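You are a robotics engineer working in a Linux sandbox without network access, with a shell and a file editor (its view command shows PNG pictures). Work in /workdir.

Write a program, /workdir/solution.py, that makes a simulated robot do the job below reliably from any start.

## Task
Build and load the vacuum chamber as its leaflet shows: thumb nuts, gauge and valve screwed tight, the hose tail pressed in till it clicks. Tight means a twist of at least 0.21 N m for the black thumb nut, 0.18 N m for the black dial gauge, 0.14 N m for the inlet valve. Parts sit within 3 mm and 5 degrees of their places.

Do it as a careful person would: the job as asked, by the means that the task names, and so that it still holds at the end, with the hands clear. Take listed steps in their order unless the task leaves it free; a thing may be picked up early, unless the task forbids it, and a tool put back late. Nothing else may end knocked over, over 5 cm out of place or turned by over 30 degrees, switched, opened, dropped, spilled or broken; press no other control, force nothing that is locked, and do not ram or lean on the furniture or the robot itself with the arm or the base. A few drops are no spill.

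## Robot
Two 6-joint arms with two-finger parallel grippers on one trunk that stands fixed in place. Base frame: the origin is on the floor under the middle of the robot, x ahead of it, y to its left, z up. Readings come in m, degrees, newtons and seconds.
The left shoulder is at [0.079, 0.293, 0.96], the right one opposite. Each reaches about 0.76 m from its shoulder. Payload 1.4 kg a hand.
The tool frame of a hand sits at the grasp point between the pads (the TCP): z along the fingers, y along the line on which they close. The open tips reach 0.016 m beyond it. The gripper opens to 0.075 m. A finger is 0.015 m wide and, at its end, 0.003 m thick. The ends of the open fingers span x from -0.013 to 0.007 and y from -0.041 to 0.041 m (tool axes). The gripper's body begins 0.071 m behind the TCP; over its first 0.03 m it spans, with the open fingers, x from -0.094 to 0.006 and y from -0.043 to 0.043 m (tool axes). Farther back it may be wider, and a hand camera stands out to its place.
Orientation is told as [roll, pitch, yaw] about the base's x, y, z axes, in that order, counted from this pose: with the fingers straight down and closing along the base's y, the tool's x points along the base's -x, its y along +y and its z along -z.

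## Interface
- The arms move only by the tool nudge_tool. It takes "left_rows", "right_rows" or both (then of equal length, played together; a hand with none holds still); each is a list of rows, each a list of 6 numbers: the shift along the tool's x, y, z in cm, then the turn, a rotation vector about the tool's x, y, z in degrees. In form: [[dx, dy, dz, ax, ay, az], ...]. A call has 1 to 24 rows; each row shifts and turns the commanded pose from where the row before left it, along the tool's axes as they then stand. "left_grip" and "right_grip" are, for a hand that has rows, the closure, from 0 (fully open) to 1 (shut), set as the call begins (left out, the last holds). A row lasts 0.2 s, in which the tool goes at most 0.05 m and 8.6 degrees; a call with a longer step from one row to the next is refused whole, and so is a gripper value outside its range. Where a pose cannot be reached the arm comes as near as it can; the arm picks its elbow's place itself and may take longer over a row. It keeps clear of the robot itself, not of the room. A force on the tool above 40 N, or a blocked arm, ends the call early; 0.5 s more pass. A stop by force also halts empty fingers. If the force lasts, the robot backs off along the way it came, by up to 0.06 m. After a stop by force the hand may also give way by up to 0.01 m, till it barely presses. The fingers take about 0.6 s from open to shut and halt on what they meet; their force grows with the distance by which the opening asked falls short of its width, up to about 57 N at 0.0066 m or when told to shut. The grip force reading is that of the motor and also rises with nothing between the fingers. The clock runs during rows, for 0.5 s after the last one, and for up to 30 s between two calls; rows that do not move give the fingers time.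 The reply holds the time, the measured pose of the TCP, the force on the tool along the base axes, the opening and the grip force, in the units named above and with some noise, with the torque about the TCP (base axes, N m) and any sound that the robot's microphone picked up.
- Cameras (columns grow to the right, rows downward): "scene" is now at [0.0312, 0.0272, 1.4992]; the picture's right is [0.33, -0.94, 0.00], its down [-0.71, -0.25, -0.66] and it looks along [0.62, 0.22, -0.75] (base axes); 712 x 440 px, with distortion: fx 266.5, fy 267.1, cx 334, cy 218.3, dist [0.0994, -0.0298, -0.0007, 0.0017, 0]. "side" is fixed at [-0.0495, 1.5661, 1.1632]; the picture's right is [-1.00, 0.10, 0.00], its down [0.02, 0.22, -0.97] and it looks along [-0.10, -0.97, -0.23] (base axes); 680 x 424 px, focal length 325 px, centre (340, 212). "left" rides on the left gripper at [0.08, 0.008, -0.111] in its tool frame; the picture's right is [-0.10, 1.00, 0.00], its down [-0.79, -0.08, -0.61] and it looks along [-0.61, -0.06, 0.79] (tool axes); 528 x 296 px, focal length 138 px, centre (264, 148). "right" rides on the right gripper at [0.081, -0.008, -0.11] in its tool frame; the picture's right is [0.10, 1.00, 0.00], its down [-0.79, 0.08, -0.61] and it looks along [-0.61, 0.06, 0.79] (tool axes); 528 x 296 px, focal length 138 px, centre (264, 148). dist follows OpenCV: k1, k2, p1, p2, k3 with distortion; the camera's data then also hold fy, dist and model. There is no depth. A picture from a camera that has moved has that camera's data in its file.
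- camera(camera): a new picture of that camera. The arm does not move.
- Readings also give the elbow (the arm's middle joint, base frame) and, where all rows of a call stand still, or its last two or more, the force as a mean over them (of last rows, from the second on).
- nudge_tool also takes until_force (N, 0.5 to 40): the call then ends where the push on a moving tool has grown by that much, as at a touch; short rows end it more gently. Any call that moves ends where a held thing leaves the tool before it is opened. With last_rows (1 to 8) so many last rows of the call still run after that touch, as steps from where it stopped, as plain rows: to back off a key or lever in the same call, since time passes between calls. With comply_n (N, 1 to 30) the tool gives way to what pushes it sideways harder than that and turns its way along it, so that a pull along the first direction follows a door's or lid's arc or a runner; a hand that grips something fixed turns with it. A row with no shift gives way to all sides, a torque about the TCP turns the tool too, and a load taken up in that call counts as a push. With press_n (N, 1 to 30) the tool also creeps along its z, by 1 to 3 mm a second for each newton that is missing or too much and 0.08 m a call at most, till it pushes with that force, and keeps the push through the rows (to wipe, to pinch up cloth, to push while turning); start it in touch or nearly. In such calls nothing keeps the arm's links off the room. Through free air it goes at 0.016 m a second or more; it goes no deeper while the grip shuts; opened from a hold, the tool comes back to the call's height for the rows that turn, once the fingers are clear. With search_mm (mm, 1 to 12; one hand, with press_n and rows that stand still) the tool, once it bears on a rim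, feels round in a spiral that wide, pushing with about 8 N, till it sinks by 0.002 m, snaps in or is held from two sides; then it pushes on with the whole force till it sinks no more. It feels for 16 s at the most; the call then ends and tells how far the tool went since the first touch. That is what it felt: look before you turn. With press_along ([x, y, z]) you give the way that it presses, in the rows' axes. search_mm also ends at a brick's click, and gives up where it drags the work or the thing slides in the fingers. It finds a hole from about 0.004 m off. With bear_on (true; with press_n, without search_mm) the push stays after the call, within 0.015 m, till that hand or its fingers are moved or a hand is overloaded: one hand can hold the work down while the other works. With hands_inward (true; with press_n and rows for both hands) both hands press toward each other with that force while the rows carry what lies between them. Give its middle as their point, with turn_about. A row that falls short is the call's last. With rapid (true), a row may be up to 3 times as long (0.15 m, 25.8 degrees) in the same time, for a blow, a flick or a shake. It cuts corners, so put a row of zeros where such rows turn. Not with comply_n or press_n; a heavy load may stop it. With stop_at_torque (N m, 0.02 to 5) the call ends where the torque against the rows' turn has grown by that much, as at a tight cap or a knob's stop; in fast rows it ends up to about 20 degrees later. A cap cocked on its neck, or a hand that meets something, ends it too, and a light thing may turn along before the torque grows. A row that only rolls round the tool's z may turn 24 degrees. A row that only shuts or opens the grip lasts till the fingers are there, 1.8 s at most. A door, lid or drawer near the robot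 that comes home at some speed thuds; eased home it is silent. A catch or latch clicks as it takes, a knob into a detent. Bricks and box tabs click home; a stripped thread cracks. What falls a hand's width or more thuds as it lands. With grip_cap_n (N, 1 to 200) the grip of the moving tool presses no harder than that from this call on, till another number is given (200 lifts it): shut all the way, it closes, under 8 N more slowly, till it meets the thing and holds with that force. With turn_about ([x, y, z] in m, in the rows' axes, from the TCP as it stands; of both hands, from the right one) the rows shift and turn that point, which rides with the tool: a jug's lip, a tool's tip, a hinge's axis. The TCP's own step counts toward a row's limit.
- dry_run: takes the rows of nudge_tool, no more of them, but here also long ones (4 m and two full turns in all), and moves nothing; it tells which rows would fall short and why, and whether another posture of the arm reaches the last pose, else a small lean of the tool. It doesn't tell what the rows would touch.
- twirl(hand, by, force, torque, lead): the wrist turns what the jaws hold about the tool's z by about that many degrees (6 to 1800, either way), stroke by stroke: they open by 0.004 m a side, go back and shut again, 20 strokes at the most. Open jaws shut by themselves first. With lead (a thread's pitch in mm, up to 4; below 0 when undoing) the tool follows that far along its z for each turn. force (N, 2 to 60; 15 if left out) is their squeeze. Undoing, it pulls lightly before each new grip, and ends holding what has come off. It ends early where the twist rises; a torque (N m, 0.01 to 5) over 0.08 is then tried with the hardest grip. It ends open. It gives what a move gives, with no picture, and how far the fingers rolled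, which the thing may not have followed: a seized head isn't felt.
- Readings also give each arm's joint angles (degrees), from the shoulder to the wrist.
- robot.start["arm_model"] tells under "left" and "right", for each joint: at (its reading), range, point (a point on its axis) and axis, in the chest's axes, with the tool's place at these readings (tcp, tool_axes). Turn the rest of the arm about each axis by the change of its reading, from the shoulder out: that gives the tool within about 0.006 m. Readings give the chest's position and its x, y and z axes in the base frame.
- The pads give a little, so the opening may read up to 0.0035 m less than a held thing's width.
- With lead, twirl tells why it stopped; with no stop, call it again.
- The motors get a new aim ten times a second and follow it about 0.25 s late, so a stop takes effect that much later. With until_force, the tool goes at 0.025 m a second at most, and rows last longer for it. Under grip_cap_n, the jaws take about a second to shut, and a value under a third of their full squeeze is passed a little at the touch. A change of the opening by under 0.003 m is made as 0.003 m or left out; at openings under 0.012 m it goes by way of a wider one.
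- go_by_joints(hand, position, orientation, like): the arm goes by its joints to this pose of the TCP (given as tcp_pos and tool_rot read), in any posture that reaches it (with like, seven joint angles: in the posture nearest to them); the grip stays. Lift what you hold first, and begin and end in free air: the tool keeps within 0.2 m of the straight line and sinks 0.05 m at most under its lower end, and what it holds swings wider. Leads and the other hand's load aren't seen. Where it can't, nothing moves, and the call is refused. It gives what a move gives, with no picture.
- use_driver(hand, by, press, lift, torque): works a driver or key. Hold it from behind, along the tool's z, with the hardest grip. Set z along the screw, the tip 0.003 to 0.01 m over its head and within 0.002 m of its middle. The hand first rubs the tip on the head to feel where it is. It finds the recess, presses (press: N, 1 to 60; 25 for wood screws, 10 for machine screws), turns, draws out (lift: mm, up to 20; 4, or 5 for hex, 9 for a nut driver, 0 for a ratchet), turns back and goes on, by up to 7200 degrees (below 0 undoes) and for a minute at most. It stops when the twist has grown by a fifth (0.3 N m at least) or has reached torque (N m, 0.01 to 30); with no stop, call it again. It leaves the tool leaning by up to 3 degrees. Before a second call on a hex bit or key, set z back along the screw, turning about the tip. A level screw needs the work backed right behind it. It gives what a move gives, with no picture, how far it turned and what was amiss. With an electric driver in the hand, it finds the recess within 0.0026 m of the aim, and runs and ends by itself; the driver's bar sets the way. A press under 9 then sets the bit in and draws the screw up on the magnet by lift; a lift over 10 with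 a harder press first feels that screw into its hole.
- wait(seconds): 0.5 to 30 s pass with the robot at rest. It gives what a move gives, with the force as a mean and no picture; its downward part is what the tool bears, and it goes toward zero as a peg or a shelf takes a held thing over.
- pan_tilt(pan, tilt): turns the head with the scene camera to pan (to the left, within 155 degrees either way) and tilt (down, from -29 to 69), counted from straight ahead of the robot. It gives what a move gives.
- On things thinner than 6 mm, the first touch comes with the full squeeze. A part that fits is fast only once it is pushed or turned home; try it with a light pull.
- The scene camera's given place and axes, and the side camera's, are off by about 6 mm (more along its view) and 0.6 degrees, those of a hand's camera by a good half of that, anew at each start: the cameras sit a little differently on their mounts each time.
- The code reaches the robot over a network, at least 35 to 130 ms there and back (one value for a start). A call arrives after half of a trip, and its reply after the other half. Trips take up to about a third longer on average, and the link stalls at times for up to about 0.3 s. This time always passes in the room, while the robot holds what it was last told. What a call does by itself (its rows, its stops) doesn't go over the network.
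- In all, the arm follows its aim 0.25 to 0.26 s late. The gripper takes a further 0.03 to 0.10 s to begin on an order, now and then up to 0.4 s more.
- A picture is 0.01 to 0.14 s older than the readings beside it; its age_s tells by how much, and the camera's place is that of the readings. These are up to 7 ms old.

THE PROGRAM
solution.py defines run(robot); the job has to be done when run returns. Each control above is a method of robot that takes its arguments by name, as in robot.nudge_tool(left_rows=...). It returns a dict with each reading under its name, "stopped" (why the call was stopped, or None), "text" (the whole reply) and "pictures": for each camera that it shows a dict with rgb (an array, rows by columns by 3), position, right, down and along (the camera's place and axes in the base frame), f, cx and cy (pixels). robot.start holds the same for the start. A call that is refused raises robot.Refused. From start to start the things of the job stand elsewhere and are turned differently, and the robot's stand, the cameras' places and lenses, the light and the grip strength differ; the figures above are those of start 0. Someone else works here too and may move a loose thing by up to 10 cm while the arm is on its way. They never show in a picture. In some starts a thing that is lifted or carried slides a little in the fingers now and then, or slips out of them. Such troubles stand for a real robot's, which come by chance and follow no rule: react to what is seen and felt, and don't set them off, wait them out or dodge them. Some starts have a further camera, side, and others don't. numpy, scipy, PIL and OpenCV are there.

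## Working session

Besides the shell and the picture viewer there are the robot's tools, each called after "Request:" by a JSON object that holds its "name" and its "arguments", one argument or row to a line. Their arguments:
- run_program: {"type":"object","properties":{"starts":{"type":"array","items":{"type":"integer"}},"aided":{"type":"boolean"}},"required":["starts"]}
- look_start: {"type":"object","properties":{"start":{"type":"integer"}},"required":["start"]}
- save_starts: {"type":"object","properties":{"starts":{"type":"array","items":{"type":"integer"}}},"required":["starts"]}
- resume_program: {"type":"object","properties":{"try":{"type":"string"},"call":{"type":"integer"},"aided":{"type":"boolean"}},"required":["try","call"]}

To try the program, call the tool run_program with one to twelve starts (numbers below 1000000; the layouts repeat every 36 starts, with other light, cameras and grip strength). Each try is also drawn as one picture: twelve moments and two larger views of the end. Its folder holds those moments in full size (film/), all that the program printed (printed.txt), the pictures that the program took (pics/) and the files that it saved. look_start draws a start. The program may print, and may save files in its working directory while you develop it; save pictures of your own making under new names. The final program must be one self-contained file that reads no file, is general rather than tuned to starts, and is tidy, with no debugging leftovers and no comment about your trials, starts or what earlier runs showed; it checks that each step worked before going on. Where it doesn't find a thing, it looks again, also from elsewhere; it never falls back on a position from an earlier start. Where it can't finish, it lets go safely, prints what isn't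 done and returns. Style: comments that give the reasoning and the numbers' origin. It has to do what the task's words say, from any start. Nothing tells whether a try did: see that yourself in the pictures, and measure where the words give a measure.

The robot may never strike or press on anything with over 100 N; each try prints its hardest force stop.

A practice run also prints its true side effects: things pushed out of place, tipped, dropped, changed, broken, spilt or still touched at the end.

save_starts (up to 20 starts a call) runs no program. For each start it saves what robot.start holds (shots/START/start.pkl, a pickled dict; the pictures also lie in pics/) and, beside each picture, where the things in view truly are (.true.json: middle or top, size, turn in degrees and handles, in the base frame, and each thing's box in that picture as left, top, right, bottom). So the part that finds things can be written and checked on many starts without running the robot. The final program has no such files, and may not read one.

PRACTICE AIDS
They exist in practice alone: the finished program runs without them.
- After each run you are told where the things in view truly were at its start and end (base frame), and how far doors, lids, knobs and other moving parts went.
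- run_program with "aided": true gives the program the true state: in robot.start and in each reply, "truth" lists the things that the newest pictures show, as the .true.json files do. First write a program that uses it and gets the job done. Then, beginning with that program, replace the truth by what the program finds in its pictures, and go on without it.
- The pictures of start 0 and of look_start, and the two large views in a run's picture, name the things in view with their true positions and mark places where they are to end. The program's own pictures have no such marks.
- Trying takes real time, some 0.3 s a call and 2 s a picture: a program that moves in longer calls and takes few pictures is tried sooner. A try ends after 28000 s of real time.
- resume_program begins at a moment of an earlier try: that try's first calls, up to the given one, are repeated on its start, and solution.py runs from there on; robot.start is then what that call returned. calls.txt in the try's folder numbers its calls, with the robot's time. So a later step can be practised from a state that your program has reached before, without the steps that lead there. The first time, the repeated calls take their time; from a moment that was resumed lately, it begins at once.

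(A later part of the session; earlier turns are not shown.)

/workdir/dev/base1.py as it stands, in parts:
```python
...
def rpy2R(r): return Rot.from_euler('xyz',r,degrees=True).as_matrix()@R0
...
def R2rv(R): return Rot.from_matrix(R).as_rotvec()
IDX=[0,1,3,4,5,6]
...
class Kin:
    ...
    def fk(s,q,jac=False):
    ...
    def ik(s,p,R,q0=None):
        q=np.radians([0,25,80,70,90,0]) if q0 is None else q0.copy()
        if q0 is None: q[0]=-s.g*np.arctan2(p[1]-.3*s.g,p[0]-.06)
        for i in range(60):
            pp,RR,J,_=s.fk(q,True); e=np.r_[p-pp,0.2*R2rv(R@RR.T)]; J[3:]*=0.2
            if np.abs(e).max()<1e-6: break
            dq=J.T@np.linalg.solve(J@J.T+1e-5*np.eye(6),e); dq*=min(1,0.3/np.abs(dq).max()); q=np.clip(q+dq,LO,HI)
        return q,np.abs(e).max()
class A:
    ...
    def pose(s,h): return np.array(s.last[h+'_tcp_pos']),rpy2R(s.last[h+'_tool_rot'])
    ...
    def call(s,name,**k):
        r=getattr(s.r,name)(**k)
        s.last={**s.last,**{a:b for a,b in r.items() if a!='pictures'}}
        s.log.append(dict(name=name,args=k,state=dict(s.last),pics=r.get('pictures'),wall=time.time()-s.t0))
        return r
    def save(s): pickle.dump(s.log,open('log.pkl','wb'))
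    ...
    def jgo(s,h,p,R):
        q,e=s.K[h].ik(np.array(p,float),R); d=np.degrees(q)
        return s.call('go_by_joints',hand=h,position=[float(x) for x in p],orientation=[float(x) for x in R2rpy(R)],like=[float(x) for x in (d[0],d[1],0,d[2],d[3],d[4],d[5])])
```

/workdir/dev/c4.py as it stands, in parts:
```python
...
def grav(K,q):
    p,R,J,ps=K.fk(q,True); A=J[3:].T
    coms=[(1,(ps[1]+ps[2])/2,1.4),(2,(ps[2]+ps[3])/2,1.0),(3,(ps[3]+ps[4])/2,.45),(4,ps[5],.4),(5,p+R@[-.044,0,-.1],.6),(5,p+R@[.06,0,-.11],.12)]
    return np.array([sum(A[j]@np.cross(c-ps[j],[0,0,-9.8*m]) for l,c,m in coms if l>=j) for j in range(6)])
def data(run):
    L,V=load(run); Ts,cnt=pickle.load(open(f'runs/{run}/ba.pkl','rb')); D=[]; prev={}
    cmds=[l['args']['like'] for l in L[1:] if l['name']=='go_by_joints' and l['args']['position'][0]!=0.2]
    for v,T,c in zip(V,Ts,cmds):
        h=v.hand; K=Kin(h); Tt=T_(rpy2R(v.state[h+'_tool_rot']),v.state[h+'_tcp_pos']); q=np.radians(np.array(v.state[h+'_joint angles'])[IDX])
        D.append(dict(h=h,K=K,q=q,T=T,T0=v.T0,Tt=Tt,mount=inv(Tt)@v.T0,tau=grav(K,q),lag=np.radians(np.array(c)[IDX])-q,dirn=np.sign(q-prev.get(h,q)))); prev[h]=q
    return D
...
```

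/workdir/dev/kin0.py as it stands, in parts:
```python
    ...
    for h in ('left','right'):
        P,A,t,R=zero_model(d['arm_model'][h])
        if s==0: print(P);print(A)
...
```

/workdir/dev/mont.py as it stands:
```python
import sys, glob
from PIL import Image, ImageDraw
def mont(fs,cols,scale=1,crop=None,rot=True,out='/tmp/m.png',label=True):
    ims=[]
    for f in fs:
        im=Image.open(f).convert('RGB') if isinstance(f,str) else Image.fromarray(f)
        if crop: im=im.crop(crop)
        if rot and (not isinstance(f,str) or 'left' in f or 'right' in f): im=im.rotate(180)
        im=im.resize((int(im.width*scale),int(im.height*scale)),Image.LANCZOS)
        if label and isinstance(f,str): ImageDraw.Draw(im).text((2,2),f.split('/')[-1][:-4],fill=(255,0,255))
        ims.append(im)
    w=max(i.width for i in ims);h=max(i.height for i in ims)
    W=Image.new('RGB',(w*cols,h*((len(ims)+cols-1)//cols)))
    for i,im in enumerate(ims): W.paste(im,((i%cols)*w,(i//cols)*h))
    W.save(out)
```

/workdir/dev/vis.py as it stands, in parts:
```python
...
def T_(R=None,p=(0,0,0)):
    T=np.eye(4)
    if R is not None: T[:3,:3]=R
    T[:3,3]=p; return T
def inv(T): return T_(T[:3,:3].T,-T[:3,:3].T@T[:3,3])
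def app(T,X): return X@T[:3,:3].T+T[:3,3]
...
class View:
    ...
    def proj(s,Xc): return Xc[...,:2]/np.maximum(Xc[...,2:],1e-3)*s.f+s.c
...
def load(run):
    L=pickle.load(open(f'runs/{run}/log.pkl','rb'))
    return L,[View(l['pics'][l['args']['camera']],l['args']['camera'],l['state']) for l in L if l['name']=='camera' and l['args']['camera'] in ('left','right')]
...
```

```bash
cd /workdir
cat > dev/c5.py <<'EOF'
import sys; sys.path.insert(0,'dev')
from vis import *
from c4 import grav
for run in sys.argv[1:]:
  L=pickle.load(open(f'runs/{run}/log.pkl','rb'))
  for h in ('left','right'):
    K=Kin(h); X=[];Y=[];S=[];G=[]; prev=None; ch=[]
    for i,l in enumerate(L[:-2]):
        if l['name']=='go_by_joints' and l['args']['hand']==h and L[i+1]['name']=='wait':
            s=L[i+1]['state']; q=np.radians(np.array(s[h+'_joint angles'])[IDX]); c=np.radians(np.array(l['args']['like'])[IDX])
            J=K.fk(q,True)[2]; tau=J.T@np.r_[s[h+'_mean force'] if h+'_mean force' in s else s[h+'_contact_force'],s[h+'_moment']]
            X.append(c-q);Y.append(tau);G.append(grav(K,q)); S.append(np.degrees(c-(prev if prev is not None else c))); prev=c; ch.append(np.array(s[h+'_joint angles'])[IDX]-np.array(l['state'][h+'_joint angles'])[IDX])
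    X,Y,S,G=map(np.array,(X,Y,S,G))
    print(run,h,'kp',[round(np.polyfit(X[:,j],Y[:,j],1)[0],1) for j in range(6)],'res',[round(np.std(Y[:,j]-np.polyval(np.polyfit(X[:,j],Y[:,j],1),X[:,j])),2) for j in range(6)])
    if h=='left' and run==sys.argv[1]:
        for k in range(1,22): print(np.round(S[k]),np.round(np.degrees(X[k]),1),np.round(G[k,1:4],1),np.round(ch[k],1))
EOF
python3 dev/c5.py 006_start1 006_start5
```

```text
006_start1 left kp [np.float64(-8.9), np.float64(13.2), np.float64(-43.5), np.float64(19.7), np.float64(-3.0), np.float64(-4.0)] res [np.float64(0.17), np.float64(0.2), np.float64(0.21), np.float64(0.41), np.float64(0.07), np.float64(0.08)]
[ 61.  -7.  22. -15.  65. -16.] [-0.1 -1.6  0.8 -1.   1.3 -0.8] [7.9 5.2 0.2] [ 0.   0.   0.  -0.5  2.2 -0.4]
[-19. -12.  -3.   9.  -5.  30.] [ 0.  -0.2 -1.   1.3 -1.1  0.8] [6.2 5.5 0.4] [ 0.   0.   0.   0.7 -0.8  2.5]
[  2.  13.  -8.   1. -23. -49.] [ 0.3  0.9 -1.2  1.  -0.8 -0.6] [7.8 5.4 0.3] [ 0.   0.  -0.3  0.3 -1.6 -3.4]
[ -1. -39.  46. -15.   5. -23.] [-0.5 -1.2  0.9 -1.2  0.9 -0.8] [2.5 5.5 0.4] [ 0.   0.   0.  -1.4  0.1 -1. ]
[-10.  55. -68.  26.  -7.  87.] [-0.3  1.2 -0.9  1.  -1.1  0.7] [9.6 5.2 0.2] [ 0.   0.  -0.6  1.2 -0.2  2.3]
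[-16. -35.  46. -39.   4. -87.] [-0.1 -1.1  1.  -1.5  0.9 -0.7] [5.8 5.9 0.8] [-0.1  0.   0.  -1.6  0.  -3.9]
[-6. -7. 10. 23.  3. 98.] [-0.4 -1.2  0.9  1.1  1.1  0.9] [4.1 5.3 0.2] [0.  0.  0.  0.5 0.1 3.6]
[ 17.  35. -48.  19.  -4.   2.] [ 0.   1.4 -1.2  1.  -0.9  0.8] [8.7 5.1 0.1] [ 0.1  0.2 -0.6  1.7  0.   0. ]
[  19.    6.  -19.  -15.    3. -145.] [ 0.   1.3 -0.7 -1.1  1.  -0.8] [10.   5.6  0.8] [ 0.   0.   0.  -0.6  0.1 -3.4]
[-32. -43.  54.   2. -31.  20.] [-0.2 -0.8  0.8  0.1 -1.2  0.7] [4.1 5.5 0.5] [ 0.   0.   0.   0.  -1.2  0.9]
[ 24.  -1.  19. -42.  48.   5.] [ 0.1 -0.9  0.7 -1.4  1.1  0.5] [4.4 6.  0.9] [ 0.1  0.   0.  -2.8  3.7  0.5]
[ -5.  33. -57.  49. -24. 128.] [-0.4  1.3 -1.3  1.1 -0.9  1.1] [8.4 5.4 0.4] [ 0.   0.  -0.1  1.5 -0.6  3.3]
[  8.  -2.  16.  -5.   0. -67.] [ 0.2 -0.6  0.9 -1.1 -0.6 -0.8] [8.1 5.2 0.1] [ 0.1  0.   0.2 -0.7  0.  -3.5]
[  6. -33.  30.  -7.  17. 115.] [ 0.4 -1.2  1.  -1.2  1.   0.7] [3.8 5.6 0.5] [ 0.1  0.   0.  -0.4  0.5  3.5]
[  -2.   30.  -28.    5.    0. -115.] [-0.3  1.  -0.8  0.7  0.9 -0.7] [7.6 5.3 0.2] [ 0.   0.  -0.2  0.5  0.  -3.5]
[  6. -13.  10. -14.  17.  91.] [ 0.5 -1.2  1.1 -1.3  1.   0.7] [6.6 5.8 0.7] [ 0.   0.   0.  -0.3  0.9  3.6]
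[-20.   4.  -0.  15. -24. -41.] [ 0.1  0.8  0.8  1.  -0.9 -0.7] [6.5 5.4 0.3] [-0.2  0.   0.   0.9 -2.4 -3.4]
[ 27.   5.   6. -16.  26. -45.] [-0.1  0.7  0.9 -1.1  1.1 -0.9] [7.1 5.3 0.3] [ 0.  -0.1  0.1 -0.9  2.2 -3. ]
[-11. -29.  23.  -0. -41. -33.] [-0.3 -0.4  0.9 -0.5 -1.2 -0.9] [3.3 5.6 0.5] [ 0.   0.   0.1  0.  -2.4 -2. ]
[-24.  62. -78.  18.  17. 135.] [ 0.1  1.4 -1.3  1.2  1.2  0.7] [11.5  5.6  0.6] [ 0.   0.  -0.2  0.6  0.1  2.9]
[  20.  -51.   62.   -5.  -15. -158.] [ 0.3 -1.1  0.7 -0.9 -1.  -0.6] [4.8 5.4 0.3] [ 0.  -0.1  0.2 -0.6 -0.3 -3.3]
006_start1 right kp [np.float64(-14.2), np.float64(18.4), np.float64(-49.9), np.float64(19.5), np.float64(-0.8), np.float64(-2.3)] res [np.float64(0.26), np.float64(0.27), np.float64(0.38), np.float64(0.69), np.float64(0.07), np.float64(0.12)]
006_start5 left kp [np.float64(-9.7), np.float64(14.1), np.float64(-44.4), np.float64(13.9), np.float64(-0.4), np.float64(-2.6)] res [np.float64(0.23), np.float64(0.36), np.float64(0.37), np.float64(0.65), np.float64(0.06), np.float64(0.11)]
006_start5 right kp [np.float64(-13.4), np.float64(7.3), np.float64(-45.5), np.float64(9.8), np.float64(-2.8), np.float64(-4.5)] res [np.float64(0.21), np.float64(0.4), np.float64(0.31), np.float64(0.67), np.float64(0.06), np.float64(0.1)]
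```

```bash
cd /workdir; cat >> dev/base1.py <<'EOF'
def qrows(K,qs):
    out=[]; p0,Ra=K.fk(qs[0])
    for q in qs[1:]:
        p,R=K.fk(q); out.append([float(x) for x in np.r_[100*Ra.T@(p-p0),np.degrees(R2rv(Ra.T@R))]]); p0,Ra=p,R
    return out
def fine_q(a,h):
    K=a.K[h]; q=a.q(h); p,R,J,_=K.fk(q,True); pm,Rm=a.pose(h)
    A_=np.vstack([np.eye(6)/5e-4,J[:3]/1.2e-4,J[3:]/5e-4]); b=np.r_[np.zeros(6),(pm-p)/1.2e-4,R2rv(Rm@R.T)/5e-4]
    return q+np.linalg.lstsq(A_,b,rcond=None)[0]
EOF
cat dev/base1.py > solution.py; cat >> solution.py <<'EOF'
def run(robot):
    a=A(robot); h='left'; K=a.K[h]; out=open('log.txt','w')
    p=np.array([0.40,0.2,0.97]); R=rpy2R([0,-15,0])
    a.jgo(h,p,R); cmd,_=K.ik(p,R); a.call('wait',seconds=1)
    def go(qs):
        nonlocal cmd
        a.call('nudge_tool',left_rows=qrows(K,[cmd]+qs)); cmd=qs[-1]
        return np.degrees(cmd-fine_q(a,h))
    sg=np.array([1,-1,1,-1,1,1.]); D=np.radians
    # step response
    for n in (0,1,2,4):
        for s in (1,-1):
            c=cmd+s*sg*D(2.0); c2=c+s*sg*D(2.0); c3=c2+s*sg*D(2.0); print('step',n,s,np.round(go([c,c2,c3]+[c3]*n)*sg*s,2),file=out)
    # slow ramp
    for s in (1,-1):
        qs=[cmd+s*sg*D(0.4)*(i+1) for i in range(12)]; print('ramp',s,np.round(go(qs+[qs[-1]]*2)*sg*s,2),file=out)
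    # small increments
    for s,st,n in ((-1,0.08,10),(1,0.3,12),(1,0.15,8)):
        for i in range(n):
            c=cmd+s*sg*D(st); print('inc',s,st,np.round(go([c,c])*sg*s,2),a.last['left_mean force'] if 'left_mean force' in a.last else '',a.last['left_moment'],file=out)
    # dither
    for A0 in (2.0,2.0,2.0):
        c0=cmd+D(3)*np.random.default_rng(int(a.last['clock'])).uniform(-1,1,6)*[1,.5,.5,1,1,1]; go([c0,c0])
        qs=[c0+sg*D(A0)*(1-i/16)*(1 if (i//2)%2 else -1)*[.4,1,1,1.3,1.3,1.2] for i in range(16)]+[c0,c0]
        try: print('dither',np.round(go(qs),2),file=out)
        except robot.Refused as x: print(x,file=out)
    out.close()
EOF
```

```text
(no output)
```

Request:
{"name": "run_program", "arguments": {
  "starts": [1]
}}

```text
start 1: the program ran to its end; ended at 65 s after 48 calls; force stops 0; side effects: none; picture: runs/007_start1/film.png
truly, at the start (base frame, m): chamber base middle [0.426, 0.148, 0.82], turned -89.0 degrees; flat black gasket middle [0.334, 0.484, 0.754], turned -85.0 degrees; red rim gasket middle [0.6, 0.456, 0.745], turned 88.0 degrees; clear chamber tube middle [0.5, 0.309, 0.795], turned -91.0 degrees; white blank cradle middle [0.575, 0.138, 0.75], turned 177.0 degrees; steel sinker weight middle [0.275, 0.343, 0.752], turned 21.0 degrees; chamber lid middle [0.511, -0.138, 0.76], turned -91.0 degrees; maple pen blank middle [0.374, -0.221, 0.785], turned -95.0 degrees; maple pen blank middle [0.37, -0.266, 0.785], turned -95.0 degrees; maple pen blank middle [0.366, -0.311, 0.785], turned -95.0 degrees; wide steel washer middle [0.322, -0.066, 0.767], turned -95.0 degrees; wide steel washer middle [0.317, -0.122, 0.767], turned -95.0 degrees; wide steel washer middle [0.312, -0.178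, 0.767], turned -95.0 degrees; blue sealing ring middle [0.307, -0.233, 0.767], turned -95.0 degrees; blue sealing ring middle [0.302, -0.289, 0.767], turned -95.0 degrees; black thumb nut middle [0.551, -0.003, 0.747], turned -97.0 degrees
truly, at the end (base frame, m): chamber base middle [0.426, 0.148, 0.82], turned -89.0 degrees; flat black gasket middle [0.334, 0.484, 0.754], turned -85.0 degrees; red rim gasket middle [0.6, 0.456, 0.745], turned 88.0 degrees; clear chamber tube middle [0.5, 0.309, 0.795], turned -91.0 degrees; white blank cradle middle [0.575, 0.138, 0.75], turned 177.0 degrees; steel sinker weight middle [0.275, 0.343, 0.752], turned 21.0 degrees; chamber lid middle [0.511, -0.138, 0.76], turned -91.0 degrees; maple pen blank middle [0.374, -0.221, 0.785], turned -95.0 degrees; maple pen blank middle [0.37, -0.266, 0.785], turned -95.0 degrees; maple pen blank middle [0.366, -0.311, 0.785], turned -95.0 degrees; wide steel washer middle [0.322, -0.066, 0.767], turned -95.0 degrees; wide steel washer middle [0.317, -0.122, 0.767], turned -95.0 degrees; wide steel washer middle [0.312, -0.178, 0.767], turned -95.0 degrees; blue sealing ring middle [0.307, -0.233, 0.767], turned -95.0 degrees; blue sealing ring middle [0.302, -0.289, 0.767], turned -95.0 degrees; black thumb nut middle [0.551, -0.003, 0.747], turned -97.0 degrees
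```

```bash
cd /workdir; cat runs/007_start1/log.txt
```

```text
step 0 1 [0.29 1.72 1.04 1.56 1.52 1.09]
step 0 -1 [0.3  1.37 1.78 1.85 1.48 1.22]
step 1 1 [0.6  1.56 0.9  1.15 1.31 0.98]
step 1 -1 [0.38 1.62 1.83 1.53 1.21 0.92]
step 2 1 [0.34 1.35 0.84 1.23 1.47 0.86]
step 2 -1 [0.27 1.43 1.69 1.55 0.92 0.73]
step 4 1 [0.49 1.44 0.79 0.98 1.   0.64]
step 4 -1 [0.16 1.34 1.61 1.43 0.73 0.63]
ramp 1 [0.67 1.57 0.57 0.94 1.21 0.7 ]
ramp -1 [0.57 1.25 1.32 1.13 1.31 0.84]
inc -1 0.08 [0.44 1.34 1.4  1.21 0.97 0.81] [-2.69, 0.6, -1.55] [0.04, -0.05, 0.05]
inc -1 0.08 [0.52 1.42 1.48 1.29 1.05 0.89] [-2.69, 0.6, -1.55] [0.07, -0.05, 0.04]
inc -1 0.08 [0.43 1.5  1.55 1.37 1.15 0.79] [-2.69, 0.6, -1.55] [0.05, -0.1, 0.02]
inc -1 0.08 [0.49 1.58 1.63 1.45 1.18 0.86] [-2.69, 0.6, -1.55] [0.04, -0.03, 0.04]
inc -1 0.08 [0.51 0.92 0.84 0.72 1.18 0.84] [-2.69, 0.6, -1.55] [0.04, -0.09, 0.01]
inc -1 0.08 [0.57 1.01 0.92 0.79 1.21 0.91] [-2.69, 0.6, -1.55] [0.02, -0.05, 0.06]
inc -1 0.08 [0.65 1.09 1.   0.87 1.29 0.99] [-2.69, 0.6, -1.55] [0.06, -0.07, 0.04]
inc -1 0.08 [0.4  1.15 1.09 0.97 1.05 0.86] [-2.69, 0.6, -1.55] [0.02, -0.05, 0.04]
inc -1 0.08 [0.48 1.23 1.17 1.05 1.13 0.94] [-2.69, 0.6, -1.55] [0.04, -0.08, 0.02]
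inc -1 0.08 [0.57 1.34 1.31 1.15 1.21 1.02] [-2.69, 0.6, -1.55] [0.01, 0.01, 0.03]
inc 1 0.3 [-0.28 -1.02 -0.95 -0.82 -0.9  -0.73] [-2.69, 0.6, -1.55] [0.02, -0.03, 0.07]
inc 1 0.3 [-0.08 -0.74 -0.65 -0.49 -0.7  -0.43] [-2.69, 0.6, -1.55] [0.01, -0.03, 0.0]
inc 1 0.3 [ 0.05 -0.46 -0.38 -0.23 -0.41 -0.11] [-2.69, 0.6, -1.55] [-0.03, -0.04, -0.01]
inc 1 0.3 [ 0.31 -0.18 -0.08  0.05 -0.18  0.12] [-2.69, 0.6, -1.55] [0.0, 0.02, 0.02]
inc 1 0.3 [0.42 0.11 0.24 0.36 0.12 0.38] [-2.69, 0.6, -1.55] [-0.04, 0.01, -0.02]
inc 1 0.3 [0.44 0.37 0.5  0.66 0.37 0.68] [-2.69, 0.6, -1.55] [0.01, 0.03, -0.04]
inc 1 0.3 [0.52 0.65 0.8  0.94 0.67 0.68] [-2.69, 0.6, -1.55] [0.01, 0.02, -0.05]
inc 1 0.3 [0.52 0.95 0.78 1.1  0.96 0.68] [-2.69, 0.6, -1.55] [0.0, 0.03, -0.06]
inc 1 0.3 [0.67 1.24 1.08 1.3  1.25 0.77] [-2.69, 0.6, -1.55] [-0.01, 0.03, -0.04]
inc 1 0.3 [0.6  1.5  1.02 1.37 1.38 0.78] [-2.69, 0.6, -1.55] [-0.04, 0.05, -0.02]
inc 1 0.3 [0.7  1.77 1.07 1.2  1.29 1.04] [-2.69, 0.6, -1.55] [0.0, 0.03, 0.0]
inc 1 0.3 [0.46 1.94 0.99 1.19 1.11 1.08] [-2.69, 0.6, -1.55] [0.03, 0.07, 0.0]
inc 1 0.15 [0.58 1.81 1.13 1.25 1.13 0.69] [-2.69, 0.6, -1.55] [-0.02, 0.03, -0.03]
inc 1 0.15 [0.72 1.96 1.28 1.4  1.27 0.79] [-2.69, 0.6, -1.55] [-0.02, 0.07, -0.05]
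inc 1 0.15 [0.35 1.96 1.08 1.27 0.94 0.64] [-2.69, 0.6, -1.55] [0.01, 0.02, -0.04]
inc 1 0.15 [0.51 1.66 0.77 1.07 1.04 0.76] [-2.69, 0.6, -1.55] [-0.03, 0.05, -0.06]
inc 1 0.15 [0.63 1.82 0.93 1.21 1.18 0.85] [-2.69, 0.6, -1.55] [0.0, 0.05, -0.05]
inc 1 0.15 [0.59 1.75 0.9  1.08 1.3  0.82] [-2.69, 0.6, -1.55] [0.01, 0.04, 0.0]
inc 1 0.15 [0.7  1.91 1.06 1.23 1.43 0.95] [-2.69, 0.6, -1.55] [-0.01, 0.04, -0.03]
inc 1 0.15 [0.53 2.04 1.22 1.37 1.1  1.  ] [-2.69, 0.6, -1.55] [-0.01, 0.05, -0.02]
dither [ 0.1  -0.63 -0.24  0.17  0.14  0.06]
dither [ 0.03 -0.54 -0.31  0.04  0.   -0.1 ]
dither [ 0.07 -0.18 -0.27 -0.11  0.06 -0.  ]
```

```bash
cd /workdir; cat dev/base1.py > solution.py; cat >> solution.py <<'EOF'
def run(robot):
    a=A(robot); h='left'; K=a.K[h]; out=open('log.txt','w'); rng=np.random.default_rng(1)
    p=np.array([0.36,0.2,0.96]); R=rpy2R([0,-5,0])
    a.jgo(h,p,R); cmd,_=K.ik(p,R); a.call('wait',seconds=1); q0=cmd.copy()
    def go(qs):
        nonlocal cmd
        a.call('nudge_tool',left_rows=qrows(K,[cmd]+qs)); cmd=qs[-1]
        return fine_q(a,h)
    D=np.radians; W=D(np.array([.5,1.4,1.1,1.2,1.1,.8]))
    def stat(tag,E): E=np.degrees(np.array(E)); print(tag,'mean',np.round(E.mean(0),2),'sd',np.round(E.std(0),3),file=out)
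    # all joints: back off, come in again, then centre the command
    for n,back,hold in ((1,1.0,2),(3,1.0,2),(6,1.0,2),(3,2.0,2),(2,0.7,0)):
        E=[]; s=np.array([1,1,1,-1,1,1.])
        for i in range(7):
            t=q0+D(rng.uniform(-.4,.4,6)); b=t-s*(W+D(back)); c=t+s*W; m=t-s*D(back)+s*W*.9
            qs=[(cmd+b)/2,b,b,(b+m)/2,m]+[m+(c-m)*(k+1)/n for k in range(n)]+[c]*hold+[t]
            E.append((go(qs)-t)*s)
        stat(f'all n={n} back={back} hold={hold}',E[1:])
    # single joints
    for j in (0,1,2,3,4):
      for n,back,hold in ((2,0.8,2),):
        E=[]; s=np.eye(6)[j]; q=fine_q(a,h)
        for i in range(7):
            t=q.copy(); t[j]=q0[j]+D(rng.uniform(-.4,.4)); b=t-s*(W+D(back)); c=t+s*W; m=t-s*D(back)+s*W*.9
            qs=[b,b,m]+[m+(c-m)*(k+1)/n for k in range(n)]+[c]*hold+[t]
            q=go(qs); E.append(q-t)
        stat(f'joint {j} n={n} back={back}',E[1:])
    # pulses
    for j in (0,2,3,4):
        s=np.eye(6)[j]; q=fine_q(a,h); r=[]
        for amp in (1.0,1.2,1.4,1.6,1.8,2.0,2.2,2.4):
          for sg in (1,-1):
            q2=go([q+sg*s*W*amp,q]); r.append(round(float(np.degrees(q2-q)[j]),2)); q=q2
        print('pulse',j,r,file=out)
    out.close()
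EOF
```

```text
(no output)
```

Request:
{"name": "run_program", "arguments": {
  "starts": [1]
}}

```text
start 1: the program ran to its end; ended at 234 s after 136 calls; force stops 0; side effects: none; picture: runs/008_start1/film.png
truly, at the start (base frame, m): chamber base middle [0.426, 0.148, 0.82], turned -89.0 degrees; flat black gasket middle [0.334, 0.484, 0.754], turned -85.0 degrees; red rim gasket middle [0.6, 0.456, 0.745], turned 88.0 degrees; clear chamber tube middle [0.5, 0.309, 0.795], turned -91.0 degrees; white blank cradle middle [0.575, 0.138, 0.75], turned 177.0 degrees; steel sinker weight middle [0.275, 0.343, 0.752], turned 21.0 degrees; chamber lid middle [0.511, -0.138, 0.76], turned -91.0 degrees; maple pen blank middle [0.374, -0.221, 0.785], turned -95.0 degrees; maple pen blank middle [0.37, -0.266, 0.785], turned -95.0 degrees; maple pen blank middle [0.366, -0.311, 0.785], turned -95.0 degrees; wide steel washer middle [0.322, -0.066, 0.767], turned -95.0 degrees; wide steel washer middle [0.317, -0.122, 0.767], turned -95.0 degrees; wide steel washer middle [0.312, -0.178, 0.767], turned -95.0 degrees; blue sealing ring middle [0.307, -0.233, 0.767], turned -95.0 degrees; blue sealing ring middle [0.302, -0.289, 0.767], turned -95.0 degrees; black thumb nut middle [0.551, -0.003, 0.747], turned -97.0 degrees
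truly, at the end (base frame, m): chamber base middle [0.426, 0.148, 0.82], turned -89.0 degrees; flat black gasket middle [0.334, 0.484, 0.754], turned -85.0 degrees; red rim gasket middle [0.6, 0.456, 0.745], turned 88.0 degrees; clear chamber tube middle [0.5, 0.309, 0.795], turned -91.0 degrees; white blank cradle middle [0.575, 0.138, 0.75], turned 177.0 degrees; steel sinker weight middle [0.275, 0.343, 0.752], turned 21.0 degrees; chamber lid middle [0.511, -0.138, 0.76], turned -91.0 degrees; maple pen blank middle [0.374, -0.221, 0.785], turned -95.0 degrees; maple pen blank middle [0.37, -0.266, 0.785], turned -95.0 degrees; maple pen blank middle [0.366, -0.311, 0.785], turned -95.0 degrees; wide steel washer middle [0.322, -0.066, 0.767], turned -95.0 degrees; wide steel washer middle [0.317, -0.122, 0.767], turned -95.0 degrees; wide steel washer middle [0.312, -0.178, 0.767], turned -95.0 degrees; blue sealing ring middle [0.307, -0.233, 0.767], turned -95.0 degrees; blue sealing ring middle [0.302, -0.289, 0.767], turned -95.0 degrees; black thumb nut middle [0.551, -0.003, 0.747], turned -97.0 degrees
```

```bash
cd /workdir; cat runs/008_start1/log.txt
```

```text
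all n=1 back=1.0 hold=2 mean [-0.02  0.27  0.08 -0.05 -0.11 -0.03] sd [0.164 0.06  0.107 0.133 0.094 0.146]
all n=3 back=1.0 hold=2 mean [ 0.03  0.1   0.26  0.06 -0.02  0.15] sd [0.079 0.137 0.178 0.159 0.052 0.052]
all n=6 back=1.0 hold=2 mean [-0.1  -0.08  0.7   0.3  -0.01  0.07] sd [0.09  0.185 0.19  0.155 0.101 0.154]
all n=3 back=2.0 hold=2 mean [-0.16 -0.01  0.6   0.23 -0.05 -0.13] sd [0.101 0.116 0.116 0.105 0.09  0.136]
all n=2 back=0.7 hold=0 mean [-0.24 -0.52  0.71  0.15 -0.25 -0.21] sd [0.149 0.086 0.156 0.122 0.085 0.138]
joint 0 n=2 back=0.8 mean [-0.25  0.   -0.   -0.   -0.    0.  ] sd [0.071 0.016 0.009 0.014 0.027 0.021]
joint 1 n=2 back=0.8 mean [-0.02 -0.28  0.03  0.   -0.   -0.  ] sd [0.047 0.194 0.042 0.019 0.047 0.026]
joint 2 n=2 back=0.8 mean [ 0.   -0.01  0.77  0.   -0.    0.  ] sd [0.018 0.04  0.178 0.021 0.024 0.037]
joint 3 n=2 back=0.8 mean [-0.01  0.01  0.01 -0.28 -0.01 -0.01] sd [0.032 0.03  0.035 0.128 0.025 0.031]
joint 4 n=2 back=0.8 mean [ 0.01 -0.   -0.   -0.   -0.08  0.  ] sd [0.022 0.034 0.023 0.016 0.051 0.011]
pulse 0 [-0.01, -0.05, 0.0, -0.2, -0.01, -0.21, -0.04, -0.18, -0.1, -0.32, -0.15, -0.33, -0.18, -0.29, -0.14, -0.37]
pulse 2 [0.48, 0.0, 0.34, -0.0, 0.36, 0.0, 0.22, -0.0, 0.81, -0.0, 1.06, -0.07, 1.22, -0.31, 0.99, -0.28]
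pulse 3 [0.0, -0.01, 0.0, 0.0, 0.0, -0.18, 0.01, -0.23, 0.04, -0.26, 0.05, -0.32, 0.29, -0.6, 0.31, -0.68]
pulse 4 [0.06, -0.05, 0.05, -0.05, 0.05, -0.05, 0.1, -0.1, 0.27, -0.17, 0.22, -0.13, 0.21, -0.41, 0.42, -0.57]
```

```bash
mkdir -p /workdir/src; cd /workdir
cat > src/a_geometry.py <<'EOF'
import itertools

import cv2
import numpy as np
from scipy.spatial.transform import Rotation

MM = 1e-3
DEG = np.pi / 180
EX, EY, EZ = np.eye(3)
FINGERS_DOWN = np.diag([-1.0, 1.0, -1.0])  # tool axes at roll = pitch = yaw = 0


class Failed(Exception):
    """A step, or one attempt at it, did not work out."""


# ---------------------------------------------------------------------------
# Poses: 4 x 4 matrices, in metres and radians; most helpers also take stacks.
# ---------------------------------------------------------------------------

def pose(rotation=None, at=(0, 0, 0)):
    T = np.eye(4)
    if rotation is not None:
        T[:3, :3] = rotation
    T[:3, 3] = at
    return T


def inverse(T):
    out = np.zeros_like(T)
    out[..., :3, :3] = np.swapaxes(T[..., :3, :3], -1, -2)
    out[..., :3, 3] = -np.einsum("...ji,...j->...i", T[..., :3, :3], T[..., :3, 3])
    out[..., 3, 3] = 1
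    return out


def apply(T, points):
    return np.asarray(points, float) @ T[:3, :3].T + T[:3, 3]


def turn(vector):
    return cv2.Rodrigues(np.asarray(vector, float))[0]


def turn_vector(rotation):
    return Rotation.from_matrix(rotation[..., :3, :3]).as_rotvec()


def flat(x=0.0, y=0.0, z=0.0, yaw=0.0):
    return pose(turn(yaw * EZ), (x, y, z))


def nudged(x):
    """The pose for a small shift x[:3] and turn x[3:]."""
    return pose(turn(x[3:]), x[:3])


def shifted(T, by):
    return pose(T[:3, :3], T[:3, 3] + by)


def yaw_of(T):
    return np.arctan2(T[1, 0] - T[0, 1], T[0, 0] + T[1, 1])


def tilt_of(T):
    return np.arccos(np.clip(T[2, 2], -1, 1))


def wrapped(angle, period=2 * np.pi):
    return (angle + period / 2) % period - period / 2


def norm(v):
    return np.sqrt(np.sum(np.square(v), axis=-1))


def unit(v):
    return v / (norm(v)[..., None] + 1e-12)


def hand_axes(heading, lean=0.0, roll=0.0):
    """Fingers down, rolled about themselves, then leaned out toward `heading`."""
    return turn(heading * EZ) @ turn(-lean * EY) @ turn(roll * EZ) @ FINGERS_DOWN


# ---------------------------------------------------------------------------
# Kinematics. The lengths are those of robot.start["arm_model"], turned to the
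# posture with the upper arm upright, the forearm level and the fingers down.
# ---------------------------------------------------------------------------

JOINTS = [0, 1, 3, 4, 5, 6]  # the third of the seven angles read is a dummy
SQUARE = np.array([0, 0, 90, 90, 90, 0]) * DEG
LOWEST = np.array([-148, -88, 2, -88, 2, -118]) * DEG
HIGHEST = np.array([173, 118, 175, 88, 178, 118]) * DEG
SHOULDER = np.array([0.020, 0, 0])
UPPER_ARM = np.array([0, 0, 0.264])
FOREARM = np.array([0.245, 0, 0.060])
WRIST_DROP = np.array([0, 0, -0.074])
WRIST_TO_TCP = np.array([0.044, 0, 0.1663])  # tool axes


def about(axis, angle):
    """Stack of rotations about base axis 0, 1 or 2."""
    R = np.zeros(np.shape(angle) + (3, 3))
    i, j = (axis + 1) % 3, (axis + 2) % 3
    R[..., axis, axis] = 1
    R[..., i, i] = R[..., j, j] = np.cos(angle)
    R[..., j, i] = np.sin(angle)
    R[..., i, j] = -R[..., j, i]
    return R


class Chain:
    def __init__(self, side):
        self.sign = 1 if side == "left" else -1
        self.root = np.array([0.06, 0.3 * self.sign, 0.96])

    def frames(self, q):
        """Tool pose, and a point on each joint's axis with its direction."""
        d, s = np.moveaxis(np.asarray(q) - SQUARE, -1, 0), self.sign
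        r1 = about(2, -s * d[0])
        r2, r3, r4 = (r1 @ about(1, d[1:k].sum(0)) for k in (2, 3, 4))
        r5 = r4 @ about(0, s * d[4])
        tool = r5 @ about(2, s * d[5]) @ FINGERS_DOWN
        shoulder = self.root + r1 @ SHOULDER
        elbow = shoulder + r2 @ UPPER_ARM
        knuckle = elbow + r3 @ FOREARM
        wrist = knuckle + r4 @ WRIST_DROP
        T = np.zeros(d.shape[1:] + (4, 4))
        T[..., :3, :3], T[..., :3, 3], T[..., 3, 3] = tool, wrist + tool @ WRIST_TO_TCP, 1
        points = np.stack([self.root + 0 * wrist, shoulder, elbow, knuckle, wrist, wrist], -2)
        axes = np.stack([-s * r1[..., 2], r1[..., 1], r1[..., 1], r1[..., 1],
                         s * r4[..., 0], s * r5[..., 2]], -2)
        return T, points, axes

    def tool(self, q):
        return self.frames(q)[0]

    def jacobian(self, q, point=(0, 0, 0)):
        """Shift of a point (tool axes) and turn of the tool, per joint angle."""
        T, points, axes = self.frames(q)
        return np.vstack([np.cross(axes, apply(T, point) - points).T, axes.T])

    def solve(self, T):
        """Elbow-up joint angles for tool poses; NaN where the arm is too short."""
        s = self.sign
        wrist = T[..., :3, 3] - T[..., :3, :3] @ WRIST_TO_TCP - self.root
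        heading = np.arctan2(wrist[..., 1], wrist[..., 0])
        M = about(2, -heading) @ T[..., :3, :3] @ FINGERS_DOWN
        pitch = np.arctan2(M[..., 0, 2], M[..., 2, 2])
        out = norm(wrist[..., :2]) - SHOULDER[0] - WRIST_DROP[2] * np.sin(pitch)
        up = wrist[..., 2] - WRIST_DROP[2] * np.cos(pitch)
        a, b, c = UPPER_ARM[2], norm(FOREARM), np.hypot(out, up)
        with np.errstate(invalid="ignore"):
            q2 = np.arctan2(out, up) - np.arccos((a * a + c * c - b * b) / (2 * a * c))
            q3 = np.arccos((c * c - a * a - b * b) / (2 * a * b)) - np.arctan2(FOREARM[0], FOREARM[2])
        return SQUARE + np.stack([-s * heading, q2, q3, pitch - q2 - q3,
                                  -s * np.arcsin(np.clip(M[..., 1, 2], -1, 1)),
                                  s * np.arctan2(M[..., 1, 0], M[..., 1, 1])], -1)

    def wrist_load(self, q):
        """Torque of the hand's weight (about 1.1 kg) on the three wrist joints."""
        T, points, axes = self.frames(q)
        middle = T[..., :3, 3] + T[..., :3, :3] @ np.array([-0.028, 0, -0.125])
        torque = np.sum(axes * np.cross(middle[..., None, :] - points, -11 * EZ), -1)
        return torque * np.array([0, 0, 0, 1, 1, 1])
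EOF
cat > /tmp/t.py <<'EOF'
import sys; sys.path.insert(0,'dev')
exec(open('src/a_geometry.py').read())
import base1
rng=np.random.default_rng(0)
for h in ('left','right'):
    C=Chain(h);K=base1.Kin(h)
    q=np.array([10,20,70,50,80,10])*DEG+rng.uniform(-.6,.6,(5,6))
    T=C.tool(q); print(np.abs(C.solve(T)-q).max(), np.abs(T[0,:3,3]-K.fk(q[0])[0]).max(),np.abs(T[0,:3,:3]-K.fk(q[0])[1]).max(),np.abs(C.jacobian(q[0])-K.fk(q[0],True)[2]).max(),C.wrist_load(q[0]))
EOF
python3 /tmp/t.py
cat dev/base1.py > solution.py; cat >> solution.py <<'EOF'
def run(robot):
    a=A(robot); Z=[[0,0,0,0,0,0]]
    def shot(h,p,r,cams=None):
        R=rpy2R(r)
        q,e=a.K[h].ik(np.array(p,float),R)
        if e>1e-3: print('unreach',p,r); return
        try: a.jgo(h,p,R)
        except robot.Refused as x: print('refused',p,r,str(x)[:60]); return
        a.call('wait',seconds=0.5)
        for c in ([h] if cams is None else cams): a.call('camera',camera=c)
    def camshot(h,c,r):
        shot(h,np.array(c)-rpy2R(r)@[.081,0,-.11],r)
    # gripper portraits: left hand held still, right camera looks at it
    shot('right',[0.22,-0.3,1.05],[0,-40,40],[])
    for r in ([0,-10,0],[0,-10,-85],[0,-10,60]):
        shot('left',[0.27,0.12,0.98],r,[])
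        camshot('right',[0.27,-0.13,1.0],[0,-100,90])
    for g in (0.33,0.66,1.0,0):
        a.call('nudge_tool',left_rows=Z*4,left_grip=g); a.call('camera',camera='left')
    shot('right',[0.25,-0.3,1.02],[0,-30,0],[])
    # base close-ups
    for c,r in (([.36,.15,1.02],[0,-15,0]),([.42,.15,1.05],[0,5,0]),([.30,.17,.96],[0,-40,0]),([.33,.27,.97],[0,-35,-45]),([.40,.29,.97],[0,-35,-80]),([.29,.2,.93],[0,-60,-20])): camshot('left',c,r)
    # cradle, nut, tube, red gasket, black gasket, sinker
    for c,r in (([.53,.15,1.0],[0,-25,0]),([.53,.20,.96],[0,-35,-50]),([.47,.31,1.0],[0,-10,0]),([.40,.33,.96],[0,-40,0]),([.40,.42,.97],[0,-30,0]),([.50,.46,.92],[0,-25,0]),([.53,.47,.88],[0,-35,-10]),
                ([.40,.47,.95],[0,-25,0]),([.27,.49,.92],[0,0,0]),([.22,.49,.87],[0,-30,0]),([.2,.49,.83],[0,-60,0]),([.2,.45,.95],[0,-20,0]),([.22,.35,.92],[0,-10,0]),([.18,.36,.88],[0,-40,-10])): camshot('left',c,r)
    shot('left',[0.25,0.45,1.0],[0,-20,0],[])
    # tray and lid
    for c,r in (([.36,-.09,.98],[0,0,0]),([.45,-.14,.98],[0,-5,0]),([.48,-.14,.90],[0,-10,0]),([.44,-.14,.92],[0,-30,0]),([.47,-.22,.92],[0,-35,60]),([.40,-.14,.98],[0,-20,0]),([.28,-.11,.92],[0,-35,0]),([.25,-.12,.86],[0,-65,0]),([.22,-.12,.83],[0,-75,0]),
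                ([.22,-.2,.83],[0,-75,0]),([.22,-.28,.84],[0,-72,0]),([.24,-.26,.93],[0,-30,0]),([.30,-.26,.99],[0,0,0]),([.30,-.22,.93],[0,-45,50]),([.37,-.24,.93],[0,-50,88]),([.25,-.1,.96],[0,-10,0])): camshot('right',c,r)
    a.call('camera',camera='scene')
    a.save(); print('wall',time.time()-a.t0)
EOF
```

```text
1.7763568394002505e-15 3.3306690738754696e-16 1.1102230246251565e-16 4.163336342344337e-16 [ 0.      0.      0.      1.1725 -0.0082 -0.1081]
1.3322676295501878e-15 5.551115123125783e-17 1.1102230246251565e-16 1.6653345369377348e-16 [ 0.      0.      0.      0.9724  0.0301 -0.0057]
```

Request:
{"name": "run_program", "arguments": {
  "starts": [1]
}}

```text
start 1: the program ran to its end; ended at 95 s after 117 calls; force stops 0; side effects: none; picture: runs/009_start1/film.png
truly, at the start (base frame, m): chamber base middle [0.426, 0.148, 0.82], turned -89.0 degrees; flat black gasket middle [0.334, 0.484, 0.754], turned -85.0 degrees; red rim gasket middle [0.6, 0.456, 0.745], turned 88.0 degrees; clear chamber tube middle [0.5, 0.309, 0.795], turned -91.0 degrees; white blank cradle middle [0.575, 0.138, 0.75], turned 177.0 degrees; steel sinker weight middle [0.275, 0.343, 0.752], turned 21.0 degrees; chamber lid middle [0.511, -0.138, 0.76], turned -91.0 degrees; maple pen blank middle [0.374, -0.221, 0.785], turned -95.0 degrees; maple pen blank middle [0.37, -0.266, 0.785], turned -95.0 degrees; maple pen blank middle [0.366, -0.311, 0.785], turned -95.0 degrees; wide steel washer middle [0.322, -0.066, 0.767], turned -95.0 degrees; wide steel washer middle [0.317, -0.122, 0.767], turned -95.0 degrees; wide steel washer middle [0.312, -0.178, 0.767], turned -95.0 degrees; blue sealing ring middle [0.307, -0.233, 0.767],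 turned -95.0 degrees; blue sealing ring middle [0.302, -0.289, 0.767], turned -95.0 degrees; black thumb nut middle [0.551, -0.003, 0.747], turned -97.0 degrees
truly, at the end (base frame, m): chamber base middle [0.426, 0.148, 0.82], turned -89.0 degrees; flat black gasket middle [0.334, 0.484, 0.754], turned -85.0 degrees; red rim gasket middle [0.6, 0.456, 0.745], turned 88.0 degrees; clear chamber tube middle [0.5, 0.309, 0.795], turned -91.0 degrees; white blank cradle middle [0.575, 0.138, 0.75], turned 177.0 degrees; steel sinker weight middle [0.275, 0.343, 0.752], turned 21.0 degrees; chamber lid middle [0.511, -0.138, 0.76], turned -91.0 degrees; maple pen blank middle [0.374, -0.221, 0.785], turned -95.0 degrees; maple pen blank middle [0.37, -0.266, 0.785], turned -95.0 degrees; maple pen blank middle [0.366, -0.311, 0.785], turned -95.0 degrees; wide steel washer middle [0.322, -0.066, 0.767], turned -95.0 degrees; wide steel washer middle [0.317, -0.122, 0.767], turned -95.0 degrees; wide steel washer middle [0.312, -0.178, 0.767], turned -95.0 degrees; blue sealing ring middle [0.307, -0.233, 0.767], turned -95.0 degrees; blue sealing ring middle [0.302, -0.289, 0.767], turned -95.0 degrees; black thumb nut middle [0.551, -0.003, 0.747], turned -97.0 degrees
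unreach [0.4911 0.15   0.9334] [0, 5, 0]
unreach [0.6499 0.15   0.9345] [0, -25, 0]
unreach [0.5689 0.31   0.9057] [0, -10, 0]
unreach [0.6199 0.46   0.8545] [0, -25, 0]
unreach [ 0.5403 -0.14    0.8775] [0, -5, 0]
unreach [ 0.5789 -0.14    0.8057] [0, -10, 0]
unreach [ 0.3496 -0.28    0.883 ] [0, -72, 0]
wall 84.34227514266968
```

```bash
cd /workdir; python3 -c "
import sys; sys.path.insert(0,'dev')
from mont import *
import glob
fs=sorted(glob.glob('runs/009_start1/pics/*t.png'))[2:]
print([f.split('/')[-1][:-4] for f in fs])
mont(fs[:3]+fs[3:6],2,1.8,crop=(64,0,464,220))"
```

```text
['008_right', '014_right', '019_right', '022_left', '024_left', '026_left', '029_left', '034_left', '038_left', '041_left', '045_left', '048_left', '052_left', '055_left', '058_left', '062_left', '065_left', '069_left', '072_left', '075_left', '079_left', '082_left', '086_left', '092_right', '095_right', '098_right', '102_right', '105_right', '109_right', '112_right', '115_right', '119_right', '122_right', '126_right', '129_right', '132_right']
```

View /tmp/m.png

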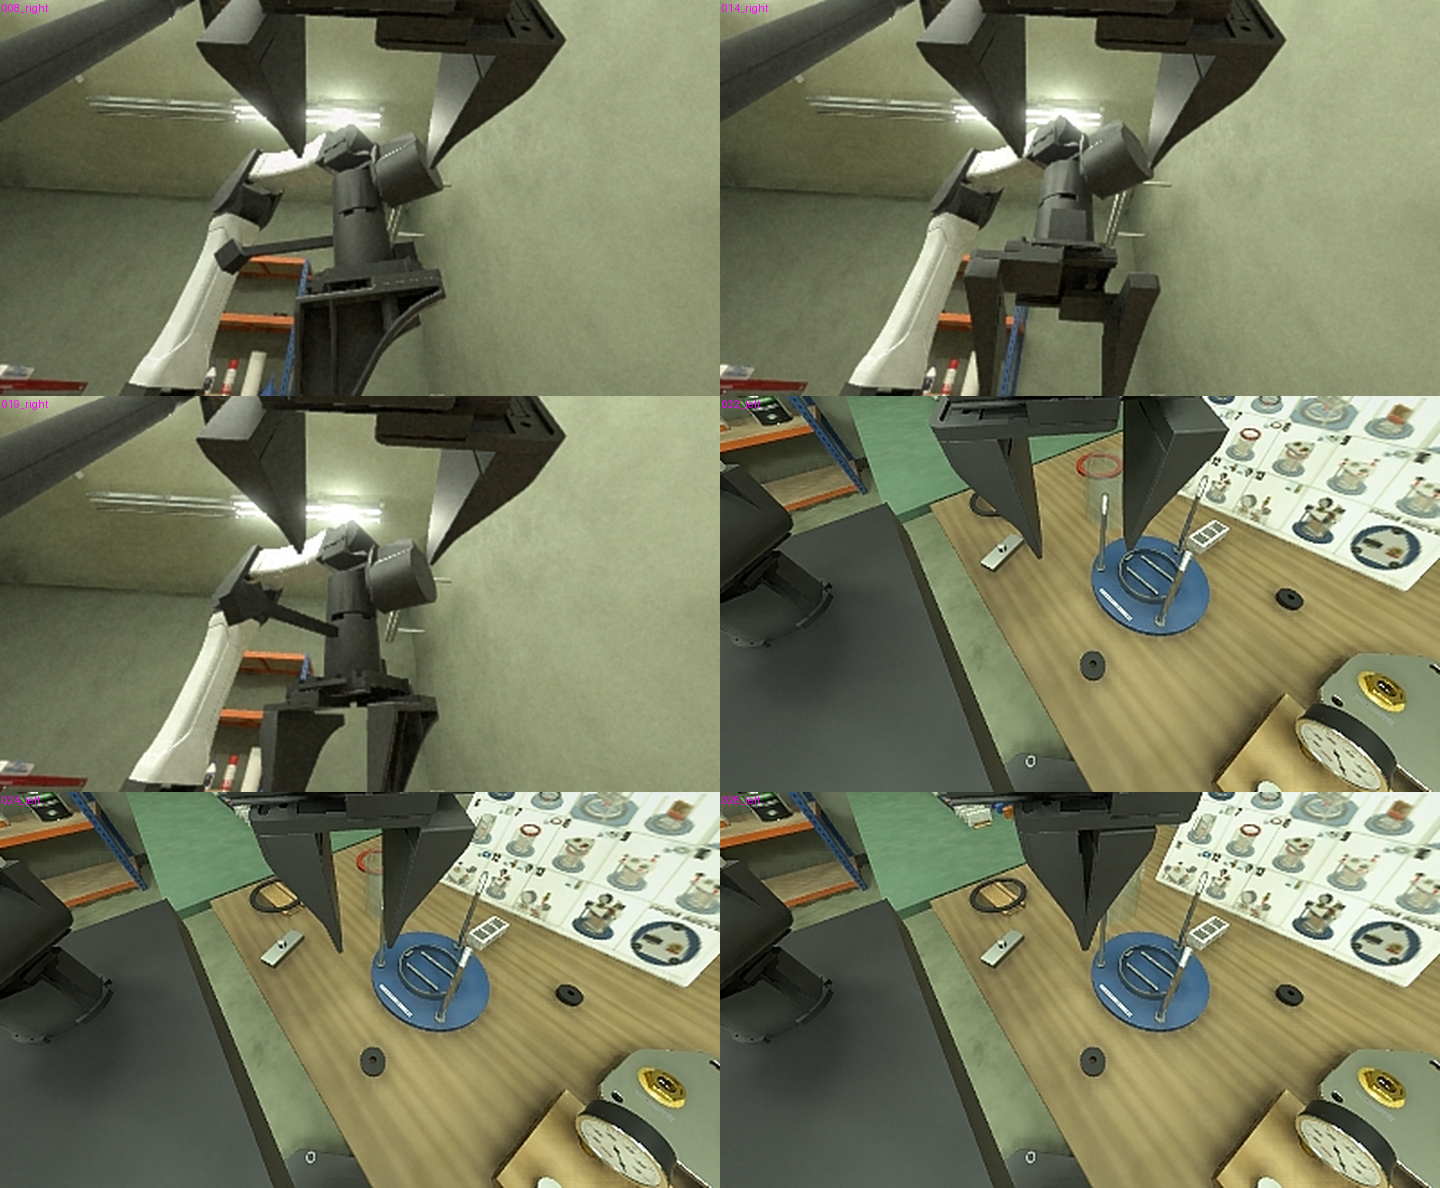

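```bash
cd /workdir; cat > /tmp/t.py <<'EOF'
import sys; sys.path.insert(0,'dev')
from vis import *
from mont import mont
L,V=load('006_start1'); ims=[]
for h,vs in (('left',V[:22]),('right',V[22:])):
    im=np.percentile([v.rgb for v in vs],70,axis=0)
    im=(255*(im/255)**.6).astype(np.uint8); x0,y0,k=180,115,8
    c=cv2.resize(im[y0:y0+85,x0:x0+170],None,fx=k,fy=k,interpolation=cv2.INTER_CUBIC)
    v=vs[0]; Tt=T_(rpy2R(v.state[h+'_tool_rot']),v.state[h+'_tcp_pos']); M=inv(v.T0)@Tt
    print(np.round(np.mean([inv(T_(rpy2R(v.state[h+'_tool_rot']),v.state[h+'_tcp_pos']))@v.T0 for v in vs],0),5))
    for g in (1,-1):
      for X in ([.007,.0375*g,.016],[.007,.041*g,.016],[-.013,.0375*g,0],[0,.0375*g,0],[.007,.0375*g,-.02]):
        u=(v.proj(app(M,np.array(X)))-[x0,y0]+.5)*k; cv2.circle(c,(int(u[0]),int(u[1])),3,(255,0,0) if X[2]>0 else (0,0,255),-1)
    for x in range(x0,x0+170,10): cv2.putText(c,str(x),(int((x-x0+.5)*k),12),0,.4,(255,0,255)); cv2.line(c,(int((x-x0+.5)*k),14),(int((x-x0+.5)*k),24),(255,0,255))
    for y in range(120,y0+85,10): cv2.putText(c,str(y),(0,int((y-y0+.5)*k)),0,.4,(255,0,255)); cv2.line(c,(26,int((y-y0+.5)*k)),(36,int((y-y0+.5)*k)),(255,0,255))
    ims.append(c)
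mont(ims,1,1,rot=False)
EOF
python3 /tmp/t.py
```

```text
[[-0.0972 -0.7869 -0.6094  0.081 ]
 [ 0.9953 -0.0764 -0.0601  0.0084]
 [ 0.0007 -0.6124  0.7906 -0.1104]
 [ 0.      0.      0.      1.    ]]
[[ 0.0977 -0.7873 -0.6088  0.081 ]
 [ 0.9952  0.0776  0.0594 -0.0087]
 [ 0.0004 -0.6117  0.7911 -0.1106]
 [ 0.      0.      0.      1.    ]]
```

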